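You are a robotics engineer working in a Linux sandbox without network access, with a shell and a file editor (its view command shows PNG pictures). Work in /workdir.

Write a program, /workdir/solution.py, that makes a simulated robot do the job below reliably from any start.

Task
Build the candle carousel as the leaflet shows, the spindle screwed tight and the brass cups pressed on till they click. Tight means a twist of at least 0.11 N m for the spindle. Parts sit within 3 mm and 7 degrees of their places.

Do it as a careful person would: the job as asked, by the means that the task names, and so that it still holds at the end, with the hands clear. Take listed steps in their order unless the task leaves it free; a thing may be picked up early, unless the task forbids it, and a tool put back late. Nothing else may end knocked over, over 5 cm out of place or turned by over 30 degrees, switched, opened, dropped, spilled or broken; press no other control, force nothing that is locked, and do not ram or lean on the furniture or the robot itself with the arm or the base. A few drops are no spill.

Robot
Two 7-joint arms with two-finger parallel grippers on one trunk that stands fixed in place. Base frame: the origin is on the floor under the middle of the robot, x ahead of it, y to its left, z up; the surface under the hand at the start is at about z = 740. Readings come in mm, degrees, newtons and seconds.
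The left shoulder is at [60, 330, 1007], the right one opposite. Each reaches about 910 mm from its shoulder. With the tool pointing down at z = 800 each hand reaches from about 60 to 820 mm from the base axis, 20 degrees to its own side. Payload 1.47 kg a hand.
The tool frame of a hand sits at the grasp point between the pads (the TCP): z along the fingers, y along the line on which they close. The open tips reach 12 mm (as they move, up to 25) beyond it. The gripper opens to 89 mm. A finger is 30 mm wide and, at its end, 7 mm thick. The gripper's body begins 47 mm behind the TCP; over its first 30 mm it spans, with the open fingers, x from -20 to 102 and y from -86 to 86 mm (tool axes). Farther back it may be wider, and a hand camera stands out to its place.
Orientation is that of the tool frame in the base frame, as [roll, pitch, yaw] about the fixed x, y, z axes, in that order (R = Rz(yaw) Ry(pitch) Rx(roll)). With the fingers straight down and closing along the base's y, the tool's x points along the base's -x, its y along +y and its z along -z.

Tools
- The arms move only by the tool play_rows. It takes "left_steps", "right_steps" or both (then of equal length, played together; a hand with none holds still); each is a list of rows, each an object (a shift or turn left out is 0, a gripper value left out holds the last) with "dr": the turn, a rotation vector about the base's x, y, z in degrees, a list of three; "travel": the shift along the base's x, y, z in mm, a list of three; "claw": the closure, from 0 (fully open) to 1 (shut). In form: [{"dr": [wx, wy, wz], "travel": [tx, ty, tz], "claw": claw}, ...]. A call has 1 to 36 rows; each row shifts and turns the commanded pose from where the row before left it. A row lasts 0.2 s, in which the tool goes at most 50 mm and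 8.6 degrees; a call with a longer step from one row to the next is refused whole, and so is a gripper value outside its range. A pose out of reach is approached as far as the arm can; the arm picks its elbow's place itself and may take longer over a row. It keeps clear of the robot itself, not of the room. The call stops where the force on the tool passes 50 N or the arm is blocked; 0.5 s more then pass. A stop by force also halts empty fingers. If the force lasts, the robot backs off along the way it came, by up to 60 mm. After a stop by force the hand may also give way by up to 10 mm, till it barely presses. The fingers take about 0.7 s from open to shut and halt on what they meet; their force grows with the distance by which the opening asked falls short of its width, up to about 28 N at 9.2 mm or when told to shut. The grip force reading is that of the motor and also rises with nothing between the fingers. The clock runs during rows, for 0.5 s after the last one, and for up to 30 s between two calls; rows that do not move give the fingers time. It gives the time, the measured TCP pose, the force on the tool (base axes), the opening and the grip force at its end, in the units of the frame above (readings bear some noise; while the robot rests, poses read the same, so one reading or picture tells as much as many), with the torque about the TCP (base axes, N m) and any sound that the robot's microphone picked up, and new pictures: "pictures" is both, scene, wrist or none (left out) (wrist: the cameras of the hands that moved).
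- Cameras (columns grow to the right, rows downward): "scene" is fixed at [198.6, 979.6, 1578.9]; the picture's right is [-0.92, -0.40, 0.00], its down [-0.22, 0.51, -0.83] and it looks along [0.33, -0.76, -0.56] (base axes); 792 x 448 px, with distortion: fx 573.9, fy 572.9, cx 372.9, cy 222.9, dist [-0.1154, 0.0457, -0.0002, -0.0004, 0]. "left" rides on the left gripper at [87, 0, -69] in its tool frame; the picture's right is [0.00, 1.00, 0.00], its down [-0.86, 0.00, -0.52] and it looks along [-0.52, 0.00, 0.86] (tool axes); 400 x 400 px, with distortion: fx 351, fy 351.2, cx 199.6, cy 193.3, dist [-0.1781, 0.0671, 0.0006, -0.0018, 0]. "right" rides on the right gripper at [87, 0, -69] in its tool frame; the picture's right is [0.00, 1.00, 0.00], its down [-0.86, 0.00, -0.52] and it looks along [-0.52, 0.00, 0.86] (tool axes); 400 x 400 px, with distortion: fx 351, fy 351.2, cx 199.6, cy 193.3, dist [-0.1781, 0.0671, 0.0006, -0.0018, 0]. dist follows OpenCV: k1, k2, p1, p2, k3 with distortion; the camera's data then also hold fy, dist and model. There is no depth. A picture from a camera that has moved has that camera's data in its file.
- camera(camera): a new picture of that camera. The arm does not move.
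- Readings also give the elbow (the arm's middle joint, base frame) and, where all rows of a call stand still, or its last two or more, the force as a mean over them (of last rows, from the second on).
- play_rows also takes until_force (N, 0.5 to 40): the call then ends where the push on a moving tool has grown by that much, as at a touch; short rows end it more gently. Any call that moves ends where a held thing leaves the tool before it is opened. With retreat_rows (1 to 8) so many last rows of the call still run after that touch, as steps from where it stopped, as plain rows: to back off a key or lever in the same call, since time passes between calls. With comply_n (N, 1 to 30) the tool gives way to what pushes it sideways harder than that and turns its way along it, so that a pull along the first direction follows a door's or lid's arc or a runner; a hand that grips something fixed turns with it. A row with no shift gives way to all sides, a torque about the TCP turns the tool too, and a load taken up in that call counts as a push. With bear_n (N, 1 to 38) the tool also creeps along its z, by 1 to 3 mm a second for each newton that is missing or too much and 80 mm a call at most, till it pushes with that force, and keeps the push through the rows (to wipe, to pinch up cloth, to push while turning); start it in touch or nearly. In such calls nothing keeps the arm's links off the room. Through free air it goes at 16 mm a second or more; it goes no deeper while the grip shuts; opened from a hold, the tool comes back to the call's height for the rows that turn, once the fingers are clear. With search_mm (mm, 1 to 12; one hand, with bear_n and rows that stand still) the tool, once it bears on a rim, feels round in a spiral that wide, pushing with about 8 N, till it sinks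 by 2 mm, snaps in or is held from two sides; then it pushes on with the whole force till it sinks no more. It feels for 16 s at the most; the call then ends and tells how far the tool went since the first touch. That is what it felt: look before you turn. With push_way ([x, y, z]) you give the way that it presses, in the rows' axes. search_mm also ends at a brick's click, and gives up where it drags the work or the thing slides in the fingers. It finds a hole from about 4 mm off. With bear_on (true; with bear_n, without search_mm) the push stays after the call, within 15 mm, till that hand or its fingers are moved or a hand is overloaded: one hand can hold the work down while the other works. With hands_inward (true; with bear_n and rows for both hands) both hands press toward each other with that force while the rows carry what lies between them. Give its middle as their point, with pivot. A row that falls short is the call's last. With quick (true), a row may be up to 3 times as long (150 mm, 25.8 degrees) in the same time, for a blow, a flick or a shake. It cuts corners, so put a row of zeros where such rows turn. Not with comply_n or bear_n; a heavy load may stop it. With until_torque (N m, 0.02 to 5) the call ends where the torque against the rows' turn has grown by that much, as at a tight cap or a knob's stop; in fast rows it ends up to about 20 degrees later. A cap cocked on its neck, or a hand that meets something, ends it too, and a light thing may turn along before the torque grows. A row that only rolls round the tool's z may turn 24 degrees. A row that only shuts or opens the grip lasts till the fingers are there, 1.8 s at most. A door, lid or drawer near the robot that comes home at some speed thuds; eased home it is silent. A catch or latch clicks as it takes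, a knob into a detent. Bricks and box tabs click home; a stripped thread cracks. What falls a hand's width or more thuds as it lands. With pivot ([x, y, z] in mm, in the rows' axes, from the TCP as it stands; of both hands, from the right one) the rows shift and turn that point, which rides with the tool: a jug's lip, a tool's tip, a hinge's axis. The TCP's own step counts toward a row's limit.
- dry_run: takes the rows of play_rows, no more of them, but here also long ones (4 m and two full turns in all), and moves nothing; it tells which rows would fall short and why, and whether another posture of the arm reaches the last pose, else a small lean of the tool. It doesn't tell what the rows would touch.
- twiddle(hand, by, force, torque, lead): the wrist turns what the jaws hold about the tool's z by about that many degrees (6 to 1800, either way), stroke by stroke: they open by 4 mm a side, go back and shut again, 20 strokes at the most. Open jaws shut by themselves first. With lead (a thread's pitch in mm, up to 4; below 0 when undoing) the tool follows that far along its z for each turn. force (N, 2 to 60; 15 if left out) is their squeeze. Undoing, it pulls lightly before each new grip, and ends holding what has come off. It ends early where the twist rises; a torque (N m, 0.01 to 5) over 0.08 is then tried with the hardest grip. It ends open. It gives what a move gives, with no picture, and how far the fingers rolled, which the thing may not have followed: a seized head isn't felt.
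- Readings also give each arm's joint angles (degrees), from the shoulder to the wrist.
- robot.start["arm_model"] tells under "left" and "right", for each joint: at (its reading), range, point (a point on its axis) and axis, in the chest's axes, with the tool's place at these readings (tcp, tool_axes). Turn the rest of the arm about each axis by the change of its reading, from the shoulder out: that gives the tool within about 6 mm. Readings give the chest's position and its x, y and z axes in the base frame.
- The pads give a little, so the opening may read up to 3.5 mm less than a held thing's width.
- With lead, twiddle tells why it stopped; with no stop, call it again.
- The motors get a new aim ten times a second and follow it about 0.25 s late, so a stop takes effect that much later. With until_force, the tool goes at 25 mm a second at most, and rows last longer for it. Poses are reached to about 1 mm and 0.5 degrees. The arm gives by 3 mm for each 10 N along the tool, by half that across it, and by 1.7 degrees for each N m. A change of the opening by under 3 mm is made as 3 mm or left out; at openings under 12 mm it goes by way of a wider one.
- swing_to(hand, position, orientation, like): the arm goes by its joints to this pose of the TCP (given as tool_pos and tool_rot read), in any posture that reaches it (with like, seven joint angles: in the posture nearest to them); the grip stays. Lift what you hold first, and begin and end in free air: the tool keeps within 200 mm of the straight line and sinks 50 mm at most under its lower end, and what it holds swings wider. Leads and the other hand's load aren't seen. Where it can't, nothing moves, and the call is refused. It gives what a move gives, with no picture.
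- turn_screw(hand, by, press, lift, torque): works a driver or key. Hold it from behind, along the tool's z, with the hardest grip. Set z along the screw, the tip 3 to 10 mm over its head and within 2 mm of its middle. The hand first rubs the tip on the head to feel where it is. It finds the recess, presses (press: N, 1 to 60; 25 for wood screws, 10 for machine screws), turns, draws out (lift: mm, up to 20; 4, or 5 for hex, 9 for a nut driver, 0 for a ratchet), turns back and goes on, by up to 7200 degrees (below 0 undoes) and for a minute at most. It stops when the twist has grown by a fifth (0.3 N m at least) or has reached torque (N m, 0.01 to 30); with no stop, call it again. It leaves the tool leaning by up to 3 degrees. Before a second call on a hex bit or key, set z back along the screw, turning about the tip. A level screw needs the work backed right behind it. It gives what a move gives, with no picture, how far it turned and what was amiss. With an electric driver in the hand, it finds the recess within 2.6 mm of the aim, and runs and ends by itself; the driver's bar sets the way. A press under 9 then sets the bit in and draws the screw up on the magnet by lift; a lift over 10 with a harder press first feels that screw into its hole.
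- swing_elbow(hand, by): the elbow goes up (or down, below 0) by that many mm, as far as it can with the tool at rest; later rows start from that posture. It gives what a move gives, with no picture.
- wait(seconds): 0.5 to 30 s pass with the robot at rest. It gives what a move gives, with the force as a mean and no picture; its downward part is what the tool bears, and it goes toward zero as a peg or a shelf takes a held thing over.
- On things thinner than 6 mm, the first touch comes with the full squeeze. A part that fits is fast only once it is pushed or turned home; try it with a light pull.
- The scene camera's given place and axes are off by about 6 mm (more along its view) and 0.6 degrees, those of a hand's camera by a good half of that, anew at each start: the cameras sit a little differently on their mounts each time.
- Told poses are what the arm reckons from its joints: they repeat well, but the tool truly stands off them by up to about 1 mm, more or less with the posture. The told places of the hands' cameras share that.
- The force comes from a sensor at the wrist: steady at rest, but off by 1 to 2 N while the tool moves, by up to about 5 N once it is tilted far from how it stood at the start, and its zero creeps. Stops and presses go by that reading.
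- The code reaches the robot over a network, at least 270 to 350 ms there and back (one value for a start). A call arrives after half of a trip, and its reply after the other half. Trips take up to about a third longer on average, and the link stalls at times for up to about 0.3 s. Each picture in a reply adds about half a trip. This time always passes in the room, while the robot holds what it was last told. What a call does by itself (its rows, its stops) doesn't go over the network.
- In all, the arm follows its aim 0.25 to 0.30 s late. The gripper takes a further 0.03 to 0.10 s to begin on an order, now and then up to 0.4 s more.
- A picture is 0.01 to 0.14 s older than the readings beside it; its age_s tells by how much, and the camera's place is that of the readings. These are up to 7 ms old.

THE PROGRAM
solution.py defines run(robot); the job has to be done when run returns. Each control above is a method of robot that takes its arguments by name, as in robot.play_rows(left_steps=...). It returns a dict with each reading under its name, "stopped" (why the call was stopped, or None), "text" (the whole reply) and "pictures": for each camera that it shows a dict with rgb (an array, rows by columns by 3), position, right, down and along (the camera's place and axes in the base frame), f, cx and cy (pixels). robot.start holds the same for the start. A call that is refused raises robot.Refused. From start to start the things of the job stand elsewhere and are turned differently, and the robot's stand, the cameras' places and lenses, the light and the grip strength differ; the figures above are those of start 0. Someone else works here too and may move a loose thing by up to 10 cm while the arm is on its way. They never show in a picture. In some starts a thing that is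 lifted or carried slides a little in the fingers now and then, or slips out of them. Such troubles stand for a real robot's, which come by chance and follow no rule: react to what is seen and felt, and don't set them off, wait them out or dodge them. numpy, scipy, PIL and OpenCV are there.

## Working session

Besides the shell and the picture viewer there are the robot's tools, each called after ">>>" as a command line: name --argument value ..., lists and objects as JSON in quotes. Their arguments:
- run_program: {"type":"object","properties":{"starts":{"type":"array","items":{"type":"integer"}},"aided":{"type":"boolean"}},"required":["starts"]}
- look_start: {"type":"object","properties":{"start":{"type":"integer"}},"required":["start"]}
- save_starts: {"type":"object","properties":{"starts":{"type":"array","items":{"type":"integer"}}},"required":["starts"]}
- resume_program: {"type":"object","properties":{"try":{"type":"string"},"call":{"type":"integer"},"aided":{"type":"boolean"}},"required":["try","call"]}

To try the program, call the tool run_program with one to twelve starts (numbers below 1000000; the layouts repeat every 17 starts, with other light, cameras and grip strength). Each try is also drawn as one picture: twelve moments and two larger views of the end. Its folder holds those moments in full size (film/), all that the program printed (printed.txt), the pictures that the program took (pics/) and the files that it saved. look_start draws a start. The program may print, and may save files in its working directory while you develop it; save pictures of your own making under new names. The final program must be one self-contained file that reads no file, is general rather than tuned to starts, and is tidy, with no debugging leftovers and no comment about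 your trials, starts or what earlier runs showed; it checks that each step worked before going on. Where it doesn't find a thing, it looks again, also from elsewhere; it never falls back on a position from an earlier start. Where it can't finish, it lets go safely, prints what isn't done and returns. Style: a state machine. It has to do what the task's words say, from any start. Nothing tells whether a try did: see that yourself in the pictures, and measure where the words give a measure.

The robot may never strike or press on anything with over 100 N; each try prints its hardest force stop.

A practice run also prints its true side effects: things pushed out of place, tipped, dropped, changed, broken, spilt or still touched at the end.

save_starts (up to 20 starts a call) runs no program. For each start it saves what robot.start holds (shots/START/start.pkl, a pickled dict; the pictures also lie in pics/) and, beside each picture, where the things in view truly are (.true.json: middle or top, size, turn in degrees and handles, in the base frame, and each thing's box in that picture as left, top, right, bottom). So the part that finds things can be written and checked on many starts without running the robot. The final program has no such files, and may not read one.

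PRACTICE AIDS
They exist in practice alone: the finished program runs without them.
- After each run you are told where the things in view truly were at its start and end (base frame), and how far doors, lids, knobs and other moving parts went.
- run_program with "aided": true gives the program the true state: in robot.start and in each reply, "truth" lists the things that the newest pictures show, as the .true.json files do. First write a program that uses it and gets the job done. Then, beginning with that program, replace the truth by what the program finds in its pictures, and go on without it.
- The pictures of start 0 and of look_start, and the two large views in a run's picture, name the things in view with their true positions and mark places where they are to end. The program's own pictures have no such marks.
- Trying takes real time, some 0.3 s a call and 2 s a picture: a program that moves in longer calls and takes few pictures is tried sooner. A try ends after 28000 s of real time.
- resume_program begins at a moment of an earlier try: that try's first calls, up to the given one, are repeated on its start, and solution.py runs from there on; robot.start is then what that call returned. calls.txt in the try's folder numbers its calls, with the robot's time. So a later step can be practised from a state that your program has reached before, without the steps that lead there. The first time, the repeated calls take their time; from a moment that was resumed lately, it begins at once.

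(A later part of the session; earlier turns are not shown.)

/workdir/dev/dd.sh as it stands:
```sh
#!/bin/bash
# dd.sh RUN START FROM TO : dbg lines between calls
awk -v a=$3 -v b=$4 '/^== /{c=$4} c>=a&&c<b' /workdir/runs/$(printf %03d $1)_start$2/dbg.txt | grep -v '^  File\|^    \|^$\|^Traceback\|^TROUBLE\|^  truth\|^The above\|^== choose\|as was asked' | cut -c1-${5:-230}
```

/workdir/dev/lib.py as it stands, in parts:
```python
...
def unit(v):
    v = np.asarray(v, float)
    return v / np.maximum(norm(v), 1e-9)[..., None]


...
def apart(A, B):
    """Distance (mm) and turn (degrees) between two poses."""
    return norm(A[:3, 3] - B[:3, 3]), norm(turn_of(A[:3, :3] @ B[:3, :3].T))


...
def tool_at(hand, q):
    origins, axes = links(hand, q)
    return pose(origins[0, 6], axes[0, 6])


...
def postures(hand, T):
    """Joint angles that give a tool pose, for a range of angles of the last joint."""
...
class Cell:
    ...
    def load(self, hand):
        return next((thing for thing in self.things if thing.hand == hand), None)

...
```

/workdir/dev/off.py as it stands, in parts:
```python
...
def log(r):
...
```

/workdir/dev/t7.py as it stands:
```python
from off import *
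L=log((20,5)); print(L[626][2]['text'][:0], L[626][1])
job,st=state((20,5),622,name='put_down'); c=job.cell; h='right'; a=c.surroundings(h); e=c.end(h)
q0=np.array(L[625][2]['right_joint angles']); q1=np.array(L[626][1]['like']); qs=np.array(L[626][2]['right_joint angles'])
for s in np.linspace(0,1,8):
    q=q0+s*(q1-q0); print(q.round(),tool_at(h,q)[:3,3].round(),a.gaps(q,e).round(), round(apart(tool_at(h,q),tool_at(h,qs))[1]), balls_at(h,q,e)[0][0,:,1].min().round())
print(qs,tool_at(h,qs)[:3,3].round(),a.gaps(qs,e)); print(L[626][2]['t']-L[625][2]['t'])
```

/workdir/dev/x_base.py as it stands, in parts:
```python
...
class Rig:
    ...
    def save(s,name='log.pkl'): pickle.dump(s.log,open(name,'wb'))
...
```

```bash
cd /workdir/dev; cat >> t7.py <<'E'
T=tool_at(h,q1)
for s in np.arange(1,3.6,0.25):
    q=q0+s*(qs-q0); print(s,q.round(),np.round(apart(tool_at(h,q),T)))
Q=postures(h,T); d=unit(Q-q0)@unit(qs-q0); k=np.argsort(-d)[:3]; print(Q[k].round(),d[k])
E
python3 t7.py | tail -15; grep -h "swing dq" /workdir/runs/02*/dbg.txt /workdir/runs/019*/dbg.txt | sort -k3 -n -r | head -20; grep -c "swing dq" /workdir/runs/020*/dbg.txt
```

```text
3.1000000000001364
1.0 [-29.  23.  48.  98.   4.  69. -60.] [103.  68.]
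1.25 [-30.  25.  47.  99.   9.  70. -74.] [92. 59.]
1.5 [-30.  26.  46.  99.  13.  71. -88.] [83. 52.]
1.75 [ -31.   28.   45.   99.   18.   72. -102.] [76. 48.]
2.0 [ -32.   29.   44.  100.   22.   74. -116.] [71. 48.]
2.25 [ -32.   31.   43.  100.   26.   75. -130.] [68. 52.]
2.5 [ -33.   32.   42.  100.   31.   76. -144.] [67. 59.]
2.75 [ -34.   34.   40.  100.   35.   77. -158.] [67. 69.]
3.0 [ -34.   36.   39.  101.   39.   79. -172.] [68. 79.]
3.25 [ -35.   37.   38.  101.   44.   80. -186.] [70. 90.]
3.5 [ -35.   39.   37.  101.   48.   81. -200.] [ 73. 101.]
[[   2.   47.   23.   68.   -6.  112. -112.]
 [   5.   46.   18.   68.   -3.  111. -114.]
 [  -1.   48.   28.   68.   -9.  112. -110.]] [0.84475923 0.84394761 0.84316068]
   swing dq 45.0 [-29.3 23.1 48.0 98.4 4.40 68.7 -59.5] [-7.89 51.9 40.7 67.9 -15.7 113.3 -104.5]
   swing dq 29.3 [30.3 1.40 -20.7 143.7 -29.3 20.0 -123.7] [0.96 1.18 8.44 143.7 -30.3 20.1 -123.0]
   swing dq 26.8 [13.5 -0.50 32.9 119.9 -34.7 6.40 123.2] [-13.3 -1.03 59.5 120.2 -32.3 5.63 121.3]
   swing dq 21.4 [6.90 0.80 8.90 120.0 82.0 45.0 -31.7] [28.0 0.80 -12.5 120.0 82.4 45.5 -31.8]
   swing dq 21.1 [28.4 -2.00 16.0 137.4 -21.1 68.7 -31.7] [49.5 -1.82 -5.14 137.2 -21.6 69.0 -31.5]
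   swing dq 20.7 [11.5 1.60 -2.70 136.9 3.30 71.3 4.50] [-9.17 1.82 17.9 136.7 2.95 71.4 5.02]
   swing dq 20.2 [26.2 0.40 15.3 138.7 -132.3 42.5 110.7] [46.3 0.35 -4.86 138.5 -132.1 42.3 110.6]
   swing dq 19.4 [35.9 2.20 9.60 99.0 0.80 79.6 -61.1] [54.8 2.11 -9.83 98.9 1.59 79.7 -61.8]
   swing dq 17.7 [35.9 -0.10 7.80 108.5 39.4 64.0 -43.0] [53.6 0.00 -9.85 108.5 39.4 64.0 -43.2]
   swing dq 17.3 [23.2 2.90 22.4 110.4 -0.90 66.9 -2.00] [40.3 2.62 5.06 110.4 -0.26 67.0 -2.30]
   swing dq 17.1 [45.6 1.60 7.90 109.2 -7.70 64.2 -40.7] [62.3 1.52 -9.16 109.3 -6.97 64.1 -41.3]
   swing dq 16.9 [11.9 1.10 31.8 115.3 -15.5 17.0 92.9] [-4.82 1.48 48.7 115.2 -16.4 17.3 93.6]
   swing dq 14.8 [29.7 -3.20 19.5 107.4 8.00 78.1 -112.7] [44.5 -2.83 5.12 107.1 7.20 78.3 -112.0]
   swing dq 14.8 [22.8 2.10 14.6 111.8 5.10 59.6 0.30] [37.4 2.03 -0.22 111.8 5.65 59.6 0.29]
   swing dq 14.5 [15.3 2.50 -18.6 132.3 12.7 42.1 107.7] [0.84 2.26 -4.17 132.5 12.0 42.0 108.0]
   swing dq 14.4 [43.2 -2.30 -3.50 136.8 -13.9 36.4 -115.6] [28.9 -2.13 10.9 136.7 -13.5 36.5 -115.7]
   swing dq 14.2 [6.70 -2.60 9.50 144.3 -46.9 46.2 13.1] [20.9 -2.51 -4.63 144.2 -47.3 46.7 13.4]
   swing dq 13.8 [-3.70 2.60 15.8 135.7 -24.0 52.7 -49.7] [10.1 2.56 1.97 135.6 -23.3 52.7 -50.1]
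   swing dq 13.4 [39.8 2.50 12.6 107.1 10.3 59.2 -52.1] [53.0 2.48 -0.76 107.1 10.9 59.2 -52.5]
   swing dq 13.3 [11.0 -2.20 15.3 109.8 43.3 68.8 30.4] [24.3 -2.19 2.28 109.9 43.0 68.5 30.8]
/workdir/runs/020_start1/dbg.txt:9
/workdir/runs/020_start11/dbg.txt:7
/workdir/runs/020_start12/dbg.txt:3
/workdir/runs/020_start13/dbg.txt:11
/workdir/runs/020_start14/dbg.txt:8
/workdir/runs/020_start15/dbg.txt:13
/workdir/runs/020_start16/dbg.txt:8
/workdir/runs/020_start3/dbg.txt:12
/workdir/runs/020_start5/dbg.txt:12
/workdir/runs/020_start6/dbg.txt:6
/workdir/runs/020_start7/dbg.txt:19
```

```bash
cd /workdir/dev; cat > t10.py <<'E'
from off import *
out=[]
for r in [(20,s) for s in (1,3,5,6,7,11,12,13,14,15,16)]:
    L=log(r)
    for n,(c,a,rep) in L.items():
        if c=='swing_to' and n-1 in L and L[n-1][0]=='swing_to' and L[n-1][1]['hand']==a['hand']:
            h=a['hand']; q0=np.array(L[n-1][2][h+'_joint angles']); q1=np.array(rep[h+'_joint angles'])
            out.append((r[1],n,h,q0,q1,np.array(a['like']),rep['t']-L[n-1][2]['t']))
    del L
pickle.dump(out,open('swings.pkl','wb'))
E
python3 t10.py; cat > t11.py <<'E'
from off import *
S=pickle.load(open('swings.pkl','rb')); print(len(S))
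X=[]
for s,n,h,q0,q1,lk,dt in S:
    Q=np.linspace(q0,q1,20); T=[tool_at(h,q) for q in Q]
    X.append((abs(q1-q0)[:6].max(),abs(q1-q0)[6],sum(apart(a,b)[0] for a,b in zip(T,T[1:])),sum(apart(a,b)[1] for a,b in zip(T,T[1:])),dt))
X=np.array(X); np.save('X.npy',X)
im=np.full((500,1500,3),255,np.uint8)
for k,(col,sc) in enumerate([(np.maximum(X[:,0],X[:,1]),3),(X[:,2],0.6),(X[:,3],2.5)]):
    for x,t in zip(col,X[:,4]): cv2.circle(im,(int(k*500+x*sc),int(499-t*60)),2,(0,0,0),-1)
cv2.imwrite('/workdir/view/a.png',im)
E
python3 t11.py
```

```text
1098
```

View /workdir/view/a.png

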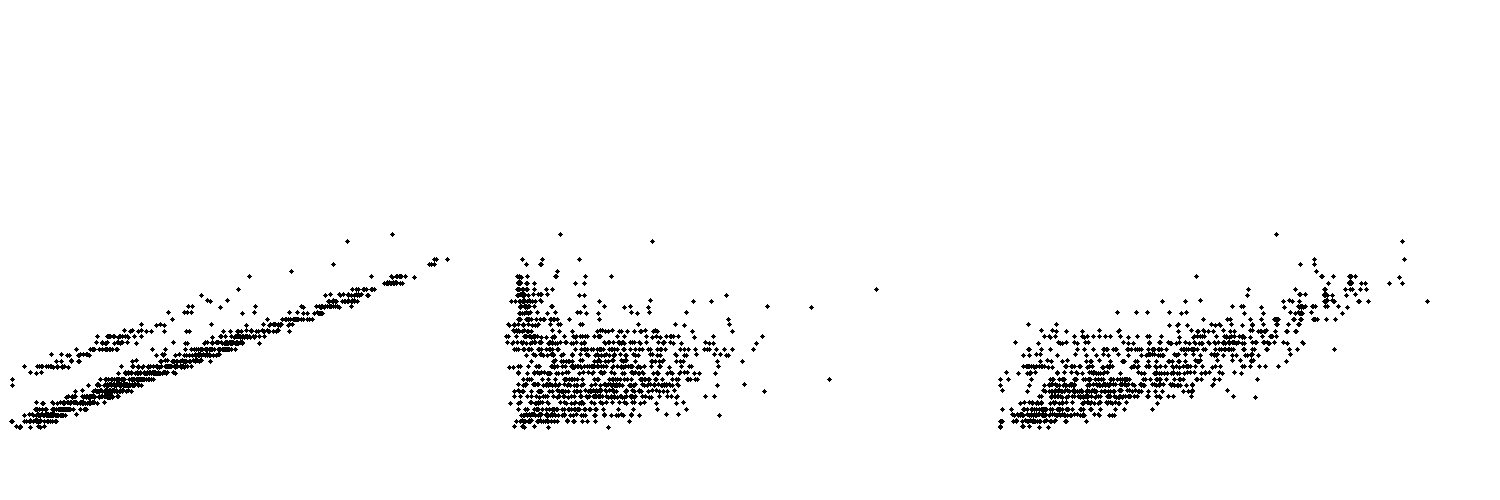

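```bash
cd /workdir/dev; grep -H "go dq" /workdir/runs/020*/dbg.txt | sed 's/.*start//; s/dbg.txt://' | cut -c1-170; ./dd.sh 20 5 612 626 170
```

```text
1/   go dq 21.2 gap 74.4 [28.1 4.50 15.7 138.8 -24.1 62.4 -28.1] [49.2 3.97 -5.45 139.3 -22.7 61.5 -29.1]
1/   go dq 12.7 gap 92.0 [39.0 5.00 -3.30 140.8 -47.7 42.1 -141.2] [51.3 4.80 -16.0 141.2 -46.6 41.0 -142.2]
11/   go dq 13.0 gap 97.2 [3.70 -2.40 4.10 136.4 10.7 49.8 60.8] [-9.29 -2.40 17.0 136.2 11.5 50.0 60.0]
13/   go dq 10.7 gap 50.4 [31.1 7.70 22.7 140.5 -42.3 20.0 -109.4] [41.8 7.11 12.1 140.9 -39.6 19.1 -111.4]
13/   go dq 11.7 gap 102.9 [24.3 4.80 17.6 104.5 7.80 37.1 -93.0] [35.7 4.51 5.86 104.7 9.34 36.9 -94.0]
13/   go dq 10.7 gap 60.3 [60.2 5.20 -8.90 95.2 1.80 79.4 95.1] [70.5 5.53 -19.6 95.1 2.72 79.5 94.3]
14/   go dq 14.3 gap 97.6 [6.20 2.40 9.10 144.3 -51.2 43.0 17.8] [20.5 2.22 -5.08 144.5 -51.0 42.8 18.0]
15/   go dq 13.7 gap 97.2 [-3.70 4.70 15.5 136.0 -25.4 51.0 -47.7] [10.0 4.46 1.81 136.2 -24.2 50.3 -48.9]
15/   go dq 14.5 gap 100.4 [15.3 2.50 -18.6 132.3 12.7 42.1 107.7] [0.84 2.26 -4.17 132.5 12.0 42.0 108.0]
16/   go dq 10.8 gap 69.7 [37.3 9.10 12.9 126.1 115.0 53.5 -113.8] [47.7 8.72 2.09 126.4 115.9 54.7 -113.3]
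16/   go dq 11.0 gap 100.5 [15.6 3.50 -24.0 95.7 32.4 97.2 -39.4] [26.1 3.88 -35.0 95.6 33.0 97.6 -40.0]
3/   go dq 3.73 gap 0.15 [0.00 57.2 -16.5 60.3 48.9 85.9 -75.5] [1.79 58.0 -20.2 59.8 51.7 87.3 -76.1]
5/   go dq 20.7 gap 98.9 [11.4 3.80 -2.80 137.2 3.90 69.3 4.30] [-9.09 3.82 17.9 137.4 2.44 68.7 5.39]
5/   go dq 2.17 gap -21.8 [17.8 48.0 30.1 102.5 -112.6 68.2 136.5] [16.0 48.9 32.3 102.6 -113.7 69.5 136.0]
5/   go dq 1.17 gap -12.6 [-3.70 57.0 32.5 86.8 1.10 102.0 -148.8] [-2.96 56.4 31.3 87.0 1.90 102.0 -149.7]
6/   go dq 10.8 gap 56.8 [27.7 -3.90 9.90 145.2 -33.3 23.8 -113.4] [38.5 -3.73 -0.94 145.1 -35.1 24.3 -112.0]
6/   go dq 19.4 gap 76.1 [35.9 2.20 9.60 99.0 0.80 79.6 -61.1] [54.8 2.11 -9.83 98.9 1.59 79.7 -61.8]
7/   go dq 12.9 gap 75.6 [24.7 3.10 23.4 112.6 -1.40 64.7 2.00] [37.2 2.81 10.5 112.8 -0.58 64.5 1.46]
7/   go dq 10.6 gap 102.8 [20.2 -3.00 0.10 136.1 -7.00 54.0 -35.2] [9.60 -3.15 10.5 136.1 -6.24 53.8 -36.0]
7/   go dq 10.6 gap 39.1 [48.2 10.1 11.4 132.7 -35.0 39.6 -71.1] [58.8 9.91 0.87 133.0 -33.0 38.7 -72.3]
7/   go dq 11.9 gap 41.1 [48.7 -1.90 2.90 104.1 0.20 77.0 77.8] [60.6 -1.83 -8.85 104.0 -0.20 77.1 78.1]
7/   go dq 2.64 gap 9.94 [-9.90 66.7 -2.30 39.0 28.1 87.4 -82.6] [-8.88 66.1 -4.94 40.1 30.4 87.1 -83.8]
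7/   go dq 13.1 gap 54.6 [75.1 4.60 -24.3 97.0 -0.60 77.5 -42.8] [87.5 5.31 -37.4 96.9 0.60 77.7 -44.0]
== pick call 613 t 1281 real 1381 cpu 175 vane
pick right 769 114.4 [14.8 55.2 29.6 94.2 -117.5 65.5 134.0] [0.86 -0.27 -0.42]
   go dq 2.17 gap -21.8 [17.8 48.0 30.1 102.5 -112.6 68.2 136.5] [16.0 48.9 32.3 102.6 -113.7 69.5 136.0]
  before 0.91 307 0.92 (1.28 0.47)
  in [0.44 0.29 0.25] [-0.30 0.20 -0.40]
  shut 44.0 43.3 28.1 [-0.30 0.20 -0.50]
  slide [0.00 0.00 0.00]
== bring call 622 t 1302 real 1395 cpu 177 vane
== hand_over call 622 t 1302 real 1395 cpu 177 vane
== put_down call 622 t 1302 real 1396 cpu 177 vane
   call 626 swing_to stopped (right hand): the arm was blocked; the commanded pose is now the measured one (the right forearm leant on something, up to 26 N)
   swing dq 45.0 [-29.3 23.1 48.0 98.4 4.40 68.7 -59.5] [-7.89 51.9 40.7 67.9 -15.7 113.3 -104.5]
<run_path>.Trouble: the right arm was stopped: stopped (right hand): the arm was blocked; the commanded pose is now the measured one
```

```bash
cd /workdir/dev; ./dd.sh 20 11 925 990 150 | grep -v refit | head -90
```

```text
== bring call 932 t 1821 real 1872 cpu 249 vane
bring 16.1 [37.1 21.9 0.24 82.1 -1.10 73.8 46.0] [0.04 0.01 -1.00]
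== aim call 937 t 1833 real 1885 cpu 250 vane
  held vane 0.95 232 0.69 [0.41 -1.32 -0.60] (1.51 0.60)
  host hub 0.94 98 [0.46 1.79 -0.24] (1.87 0.57) ([0.00 0.00 0.00] [-1.73 -0.44 -0.89])
<run_path>.Trouble: the hub doesn't show below the vane
== recover call 941 t 1837 real 1891 cpu 251 vane
== inspect call 942 t 1840 real 1893 cpu 251 vane
  host cup 0.82 28 [0.11 -0.94 0.39] (1.02 5.91) ([0.03 -0.17 -0.08] [0.27 0.08 0.09])
  seated candle 0.97 28 0.41 1073.9 [0.03 0.06 -0.92] [-0.20 -0.02 -0.00]
  host cup 0.74 25 [-0.83 -0.30 0.09] (0.89 17.1) ([0.02 0.46 -0.68] [-0.53 0.41 -0.15])
  seated candle 0.84 26 0.51 1090.8 [-0.07 0.89 -0.62] [-0.09 -0.10 -0.00]
  host cup 0.68 21 [0.76 0.58 0.39] (1.03 0.13) ([0.43 0.74 -0.96] [0.41 0.99 0.61])
  seated candle 0.94 29 0.38 1114.8 [-0.37 -0.25 -1.10] [-0.23 -0.10 0.00]
  host spindle 0.93 109 [-0.25 0.51 -0.87] (1.04 6.90) ([-0.04 0.37 -1.02] [-0.15 0.20 -1.20])
  seated hub 0.95 71 0.61 5736.6 [0.32 0.21 0.96] [0.07 -0.01 0.00]
  host hub 0.86 70 [-2.53 -2.51 0.44] (3.58 0.57) ([2.73 1.18 -0.92] [0.92 0.59 0.42])
  seated vane 0.97 96 0.28 2811.5 [0.65 -2.61 0.85] [0.32 2.47 -5.10]
  host hub 0.91 70 [1.84 -0.89 0.11] (2.05 0.94) ([1.05 2.20 -1.19] [-0.35 2.01 0.12])
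  seated vane 0.90 79 0.27 2538.7 [1.55 -1.13 0.84] [-0.36 2.24 -3.45]
  host hub 0.90 72 [1.24 2.53 0.16] (2.83 0.28) ([-0.20 0.43 -0.97] [-0.98 0.52 -0.63])
  seated vane 0.96 89 0.15 2344.5 [0.95 -1.43 0.36] [0.18 1.90 -2.28]
  host hub 0.91 72 [-1.15 0.93 -0.11] (1.49 0.51) ([0.82 0.16 -0.65] [0.14 -0.30 -0.53])
  seated vane 0.91 71 0.35 1624.6 [0.02 -0.66 0.81] [-0.53 2.33 -1.92]
  host hub 0.93 74 [1.71 -0.13 0.05] (1.71 0.14) ([-0.74 0.44 -0.54] [-0.92 0.30 -0.96])
  seated vane 0.95 71 0.43 1930.9 [1.07 -1.00 0.56] [0.48 2.36 -2.28]
== bring call 949 t 1851 real 1905 cpu 254 vane
bring 21.6 [32.4 22.5 5.95 81.6 -2.45 74.2 44.0] [0.03 0.02 -1.00]
== aim call 951 t 1859 real 1912 cpu 254 vane
  held vane 0.92 234 0.67 [0.06 -0.33 0.34] (0.48 0.28)
  host hub 0.92 97 [1.11 1.11 0.28] (1.59 0.20) ([0.00 0.00 0.00] [-1.79 -1.07 -0.53])
<run_path>.Trouble: the hub doesn't show below the vane
== recover call 954 t 1862 real 1917 cpu 255 vane
== inspect call 955 t 1865 real 1919 cpu 255 vane
  host cup 0.77 23 [0.09 -0.29 0.35] (0.46 1.50) ([0.01 -0.05 -0.17] [0.36 -0.32 -0.06])
  seated candle 0.97 30 0.47 1111.5 [-0.18 0.02 -0.94] [-0.36 -0.10 -0.00]
  host cup 0.64 25 [-0.27 -0.14 0.17] (0.34 16.9) ([0.00 0.05 -0.26] [0.01 0.17 -0.29])
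  seated candle 0.94 29 0.54 1071.8 [0.30 0.47 -0.66] [0.11 -0.39 0.00]
  host cup 0.72 18 [0.11 -0.44 0.16] (0.48 4.27) ([-0.00 0.27 -0.24] [0.05 0.17 -0.40])
  seated candle 0.95 21 0.34 663.3 [-0.18 0.00 -0.53] [-0.22 0.04 0.00]
  host spindle 0.94 119 [0.12 0.21 -0.69] (0.73 2.98) ([0.14 0.12 -1.02] [0.14 -0.08 -0.47])
  seated hub 0.91 83 0.53 6004.5 [0.39 0.35 0.88] [0.14 0.12 0.00]
  host hub 0.89 83 [0.31 -0.26 0.59] (0.71 0.24) ([0.07 0.43 -0.61] [0.61 0.58 0.20])
  seated vane 0.92 98 0.33 3063.1 [0.61 -0.02 0.57] [0.13 2.76 -0.63]
  host hub 0.87 82 [0.58 -0.45 0.38] (0.83 0.67) ([-0.65 1.16 -0.88] [-0.00 0.89 -0.30])
  seated vane 0.97 86 0.40 2995.5 [0.92 -0.49 0.33] [-0.16 2.28 -1.58]
  host hub 0.88 81 [0.48 1.54 0.23] (1.63 1.02) ([-1.50 0.15 -0.77] [-0.28 -0.27 -0.34])
  seated vane 0.96 73 0.59 1804.4 [0.92 -0.99 0.33] [0.76 1.99 -1.67]
  host hub 0.93 83 [-1.38 0.28 0.11] (1.41 0.77) ([-0.12 -0.06 -0.89] [1.04 -0.67 -0.52])
  seated vane 0.97 98 0.46 2271.5 [0.53 -0.73 0.54] [-0.16 2.69 -1.96]
  host hub 0.85 81 [1.25 -0.11 0.03] (1.25 1.10) ([-1.25 -0.16 -1.12] [0.06 -0.01 -0.24])
  seated vane 0.92 60 0.59 1872.4 [1.07 -0.60 0.41] [-0.07 1.99 -1.72]
== bring call 960 t 1876 real 1934 cpu 258 vane
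bring 21.4 [34.9 22.3 2.91 81.6 -1.36 74.1 44.0] [0.03 0.02 -1.00]
== aim call 962 t 1884 real 1940 cpu 259 vane
  held vane 0.91 229 0.69 [0.07 0.54 0.96] (1.10 0.10)
  host hub 0.92 93 [0.93 -0.71 -0.61] (1.32 0.28) ([0.00 0.00 0.00] [-2.04 -0.42 -0.98])
<run_path>.Trouble: the hub doesn't show below the vane
== recover call 965 t 1887 real 1944 cpu 259 vane
== inspect call 966 t 1889 real 1946 cpu 259 vane
  host cup 0.76 25 [-0.03 -0.69 0.42] (0.81 6.48) ([-0.16 0.20 -0.42] [0.28 -0.49 0.20])
  seated candle 0.97 31 0.45 1162.8 [-0.13 0.25 -1.10] [-0.10 -0.06 -0.00]
  host cup 0.76 28 [-0.42 0.26 0.33] (0.59 4.49) ([-0.22 0.55 -0.58] [-0.08 0.00 -0.35])
  seated candle 0.97 31 0.55 1099.0 [0.52 0.10 -1.22] [-0.15 -0.49 0.00]
  host cup 0.77 17 [0.25 -0.17 0.11] (0.32 2.02) ([0.13 0.43 -0.39] [0.38 0.11 -0.56])
  seated candle 0.96 23 0.45 679.8 [0.30 0.37 -0.61] [0.00 -0.48 0.00]
  host spindle 0.96 127 [0.18 0.36 -0.83] (0.92 5.98) ([0.28 -0.09 -1.43] [0.37 -0.48 -0.63])
  seated hub 0.95 83 0.45 6022.7 [0.66 0.14 0.94] [-0.01 -0.07 -0.00]
  host hub 0.94 84 [0.46 -0.74 0.31] (0.92 1.32) ([0.05 0.32 -0.70] [0.50 -0.02 0.10])
  seated vane 0.90 82 0.30 2837.9 [0.70 0.06 0.94] [-0.16 2.73 -0.36]
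  host hub 0.93 84 [0.69 -0.93 0.19] (1.17 0.19) ([-0.48 1.06 -1.01] [-0.28 0.61 -0.18])
  seated vane 0.94 74 0.47 2107.3 [1.07 -0.68 0.72] [-0.04 2.51 -1.72]
  host hub 0.92 82 [0.52 1.48 0.14] (1.57 0.44) ([-1.36 0.09 -0.79] [-0.50 -0.31 -0.26])
  seated vane 0.93 71 0.61 1867.5 [0.86 -1.09 0.60] [0.64 2.27 -1.64]
  host hub 0.92 81 [-1.27 0.06 -0.10] (1.28 0.36) ([-0.20 0.34 -0.68] [0.61 -0.52 -0.13])
  seated vane 0.96 96 0.46 1941.9 [0.79 -0.78 0.57] [0.09 1.78 -0.74]
  host hub 0.92 82 [1.44 -0.42 0.08] (1.50 0.44) ([-1.26 0.07 -1.06] [-0.66 0.06 -0.18])
  seated vane 0.94 45 0.57 1365.5 [0.99 -1.23 0.60] [-0.29 2.27 -1.69]
== bring call 972 t 1900 real 1960 cpu 262 vane
bring 24.7 [34.4 22.3 3.69 81.7 -1.92 74.1 44.0] [0.03 0.01 -1.00]
== aim call 974 t 1908 real 1966 cpu 262 vane
  held vane 0.95 246 0.69 [0.14 -0.16 0.20] (0.29 0.18)
  host hub 0.92 110 [0.95 0.90 0.33] (1.35 0.91) ([0.00 0.00 0.00] [-2.10 -0.60 -1.35])
  aim [0.06 -1.64 -22.1] 4.00
  moved [-0.21 0.11 0.54]
  held vane 0.91 228 0.70 [-0.28 0.21 0.69] (0.77 0.50)
  host hub 0.91 109 [0.05 0.08 -0.19] (0.21 0.52) ([0.00 0.00 0.00] [-1.76 -0.41 -1.16])
  aim [-0.08 -0.16 -0.33] 0.44
  moved [-0.05 0.06 0.23]
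```

```bash
cd /workdir/dev; grep -E "^calibrated" /workdir/runs/020*/dbg.txt | sed 's/.*start//' | cut -c1-260; awk '/== aim.*vane/{f=1} /== choose/{f=0} f' /workdir/runs/020_start16/dbg.txt | grep -vE "moved|press|truth|seated" | cut -c1-200 | head -90
```

```text
1/dbg.txt:calibrated 0.87 1495 (0.69 0.90 0.85 0.90 0.73 0.15 0.86 0.74 0.84 0.86) (([-2.85 0.29 1.64] [0.03 0.09 -0.23]) ([1.34 -1.03 -2.80] [-0.21 0.27 0.22]))
11/dbg.txt:calibrated 0.86 1527 (0.49 0.92 0.92 0.53 0.84 0.66 0.11 0.40 0.47 0.47) (([-0.39 -1.84 1.07] [-0.45 -0.09 -0.29]) ([3.31 -0.13 3.16] [-0.33 0.32 0.18]))
12/dbg.txt:calibrated 0.90 1583 (0.77 0.29 0.53 0.84 0.42 0.85 0.04 0.50 0.55 0.10) (([-0.18 -0.46 -3.07] [-0.44 0.01 -0.02]) ([2.53 -3.63 -1.01] [0.10 0.38 -0.06]))
13/dbg.txt:calibrated 0.86 1520 (0.81 0.15 0.81 0.90 0.11 0.84 0.52 0.08 0.57 0.44) (([2.15 0.19 1.23] [-0.12 -0.47 0.29]) ([2.32 -4.04 2.26] [-0.29 0.08 0.35]))
14/dbg.txt:calibrated 0.87 1519 (0.81 0.64 0.63 0.78 0.31 0.38 0.79 0.11 0.47 0.11) (([0.11 -3.75 -2.01] [0.15 0.45 -0.30]) ([3.98 0.69 1.09] [-0.31 -0.05 -0.39]))
15/dbg.txt:calibrated 0.88 1535 (0.88 0.53 0.74 0.28 0.87 0.12 0.85 0.81 0.14 0.84) (([0.83 2.76 1.40] [-0.12 -0.04 0.22]) ([-0.55 -1.92 0.42] [-0.14 -0.23 0.06]))
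16/dbg.txt:calibrated 0.86 1465 (0.21 0.83 0.12 0.85 0.87 0.15 0.50 0.40 0.81 0.46) (([3.84 -0.00 -5.74] [-0.21 -0.25 -0.24]) ([-0.36 -0.69 -4.73] [-0.15 -0.02 0.21]))
3/dbg.txt:calibrated 0.87 1516 (0.42 0.76 0.80 0.09 0.50 0.46 0.76 0.79 0.61 0.92) (([3.62 1.69 2.77] [0.11 0.09 -0.02]) ([-0.95 -2.24 0.29] [-0.62 -0.13 -0.28]))
5/dbg.txt:calibrated 0.85 1508 (0.93 0.70 0.62 0.68 0.50 0.71 0.51 0.13 0.15 0.79) (([-1.22 -1.82 2.70] [-0.04 0.17 0.23]) ([2.07 0.36 3.44] [0.22 -0.28 -0.09]))
6/dbg.txt:calibrated 0.88 1561 (0.86 0.84 0.77 0.70 0.91 0.53 0.73 0.47 0.60 0.94) (([3.00 -1.18 -1.82] [0.09 -0.30 0.47]) ([-2.53 -2.76 0.63] [-0.02 -0.17 0.19]))
7/dbg.txt:calibrated 0.85 1445 (0.86 0.17 0.91 0.58 0.91 0.06 0.84 0.67 0.76 0.89) (([-1.82 2.25 3.48] [-0.04 -0.08 0.33]) ([2.22 -2.79 -5.23] [-0.24 -0.13 -0.13]))
== aim call 552 t 1170 real 1254 cpu 183 vane
  held vane 0.95 232 0.65 [-1.26 0.07 0.18] (1.28 0.55)
  host hub 0.98 183 [-0.86 -0.84 -0.36] (1.26 1.14) ([-0.00 -0.00 0.00] [0.61 0.76 -0.47])
  aim [-1.68 4.47 -22.8] 9.49
  held vane 0.95 229 0.65 [-0.03 -0.00 0.15] (0.15 0.06)
  host hub 0.98 179 [0.37 0.11 -0.12] (0.41 0.22) ([-0.00 -0.00 0.00] [0.18 0.83 -0.32])
  aim [0.46 -0.13 0.06] 0.38
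== mount call 567 t 1189 real 1272 cpu 185 vane
   call 568 play_rows stopped in row 15 (right hand): the force on the tool changed by as much as was asked; the commanded pose now lies on the row's line, as far along as the tool got ()
  touch True 0.21 [-0.10 -0.50 0.80] [0.00 -0.60 0.20]
  host hub 0.99 219 [-2.58 0.26 1.65] (3.07 3.27) ([1.74 0.35 -1.98] [1.12 -0.27 -1.25])
== aim call 613 t 1282 real 1358 cpu 199 vane
  held vane 0.93 222 0.46 [-0.01 0.83 0.38] (0.91 0.40)
  host hub 0.97 171 [1.28 0.78 -1.56] (2.17 1.01) ([0.00 0.00 -0.00] [-0.42 -0.55 -0.06])
  aim [2.72 0.60 -23.3] 1.36
  held vane 0.92 217 0.46 [0.34 -0.35 0.50] (0.70 0.05)
  host hub 0.95 143 [0.05 -0.12 -0.24] (0.28 0.38) ([0.00 0.00 -0.00] [-0.46 -0.35 0.10])
  aim [-0.50 0.47 -0.39] 0.62
== mount call 631 t 1306 real 1380 cpu 202 vane
   call 632 play_rows stopped in row 6 (left hand): the force on the tool changed by as much as was asked; the commanded pose now lies on the row's line, as far along as the tool got ()
  touch True 14.5 [0.00 0.60 0.20] [0.30 0.20 -0.10]
   call 633 play_rows stopped in row 2 (left hand): it sank and bears again, or is held from two sides; the commanded pose is now the measured one (the left tool went since the first touch: [-0.8, 0.7
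  search -1.40 [-0.10 0.30 0.70] t: 1311.2
left_tool_pos: [366.1, -24.3, 1010.9]
left_tool_rot: [-177.2, 27.7, 146.3]
left_contact_force: [-0.1, 0.3, 0.7]
left_mean force: [-0.99, 1.26, 2.62]
left_ft_torque: [0.0, 0.07, -0.04]
left_opening: 3.9
left_grip_force: 25.5
left_joint angles: [92.7, -24.7, -39.1, 137.7, -35.2, 38.8, -138.5]
left_elbow: [97.0, 413.9, 1289.9]
right_tool_pos: [350.7, -130.9, 1070.0]
right_tool_rot: [-179.9,
  host hub 0.97 189 [1.24 -1.30 1.25] (2.19 2.23) ([-0.98 0.92 -1.09] [-1.02 0.55 -1.30])
== aim call 658 t 1353 real 1420 cpu 205 vane
  held vane 0.95 81 0.42 [1.21 -0.38 0.12] (1.28 1.05)
  host hub 0.95 231 [-0.73 -0.16 -1.45] (1.63 0.26) ([-0.00 -0.00 -0.00] [1.29 0.43 0.99])
  aim [1.57 0.11 -23.0] 1.15
  held vane 0.87 75 0.38 [0.42 -0.44 -0.72] (0.94 1.43)
  host hub 0.95 233 [-0.14 0.02 0.06] (0.16 1.00) ([-0.00 -0.00 -0.00] [1.46 0.58 1.01])
  aim [-0.03 -0.82 0.39] 1.34
== mount call 676 t 1377 real 1444 cpu 209 vane
   call 677 play_rows stopped in row 7 (right hand): the force on the tool changed by as much as was asked; the commanded pose now lies on the row's line, as far along as the tool got ()
  touch True 14.7 [0.10 -0.70 1.10] [0.20 -0.30 0.60]
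   call 678 play_rows stopped in row 2 (right hand): it sank and bears again, or is held from two sides; the commanded pose is now the measured one (the right tool went since the first touch: [0.0, -1
  search -1.09 [0.00 -0.70 0.80] t: 1383.0
left_tool_pos: [528.5, 4.0, 1069.4]
left_tool_rot: [125.1, 11.5, -29.0]
left_contact_force: [0.2, -0.2, 0.0]
left_mean force: [0.25, -0.15, -0.03]
left_ft_torque: [0.03, 0.05, -0.06]
left_opening: 88.8
left_grip_force: 0.0
left_joint angles: [15.4, 29.8, -1.5, 73.1, 51.5, 100.9, -10.1]
left_elbow: [245.0, 280.0, 1235.0]
right_tool_pos: [393.7, -84.8, 1007.2]
right_tool_rot: [-178.8, -0.4
  host hub 0.92 220 [0.93 1.65 1.17] (2.23 2.27) ([1.03 -0.57 -0.24] [-0.36 -1.09 -1.37])
== aim call 703 t 1428 real 1486 cpu 212 vane
  held vane 0.88 84 0.59 [1.16 -0.38 -0.90] (1.52 0.95)
  host hub 0.97 235 [-0.61 -1.48 -1.17] (1.98 1.21) ([-0.00 -0.00 -0.00] [0.76 0.80 0.10])
  aim [0.10 -2.59 -23.9] 1.63
  held vane 0.74 52 0.49 [0.15 0.20 -0.65] (0.69 1.13)
  host hub 0.98 249 [0.32 -0.07 -0.17] (0.37 0.59) ([-0.00 -0.00 -0.00] [0.49 0.76 0.44])
  aim [1.16 0.83 0.18] 0.84
== mount call 720 t 1450 real 1508 cpu 215 vane
   call 721 play_rows stopped in row 7 (right hand): the force on the tool changed by as much as was asked; the commanded pose now lies on the row's line, as far along as the tool got ()
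  touch True 15.0 [0.30 -0.30 0.90] [0.30 -0.30 0.80]
   call 722 play_rows None (the right tool went since the first touch: [0.0, 0.1, -1.3])
  search -1.39 [-0.90 0.30 5.50] t: 1470.3
left_tool_pos: [415.0, 91.2, 1068.2]
left_tool_rot: [125.1, 11.4, 11.1]
left_contact_force: [0.4, -0.1, 0.0]
left_mean force: [0.46, 0.02, 0.07]
left_ft_torque: [0.03, 0.08, -0.08]
left_opening: 88.8
left_grip_force: 0.0
left_joint angles: [-11.8, -24.6, 18.2, 137.5, 67.5, 73.2, -3.7]
left_elbow: [-11.9, 298.1, 1293.9]
right_tool_pos: [363.0, -63.2, 1004.2]
right_tool_rot: [-179.2, -0.7,
  host hub 0.95 236 [2.17 1.53 1.31] (2.97 2.60) ([-0.36 1.66 -0.84] [-1.36 0.90 -1.57])
== aim call 769 t 1559 real 1647 cpu 225 vane
  held vane 0.94 113 0.75 [0.80 -1.04 1.82] (2.24 1.53)
  host hub 0.93 210 [-1.53 1.44 -1.13] (2.38 0.46) ([-0.00 -0.00 -0.00] [0.91 0.84 0.37])
  aim [-1.99 0.49 -21.6] 2.24
  held vane 0.96 89 0.56 [0.14 -0.06 0.08] (0.17 0.38)
  host hub 0.96 222 [0.29 0.08 -0.01] (0.30 0.45) ([-0.00 -0.00 -0.00] [0.82 0.97 0.55])
  aim [0.05 0.12 -0.50] 0.53
```

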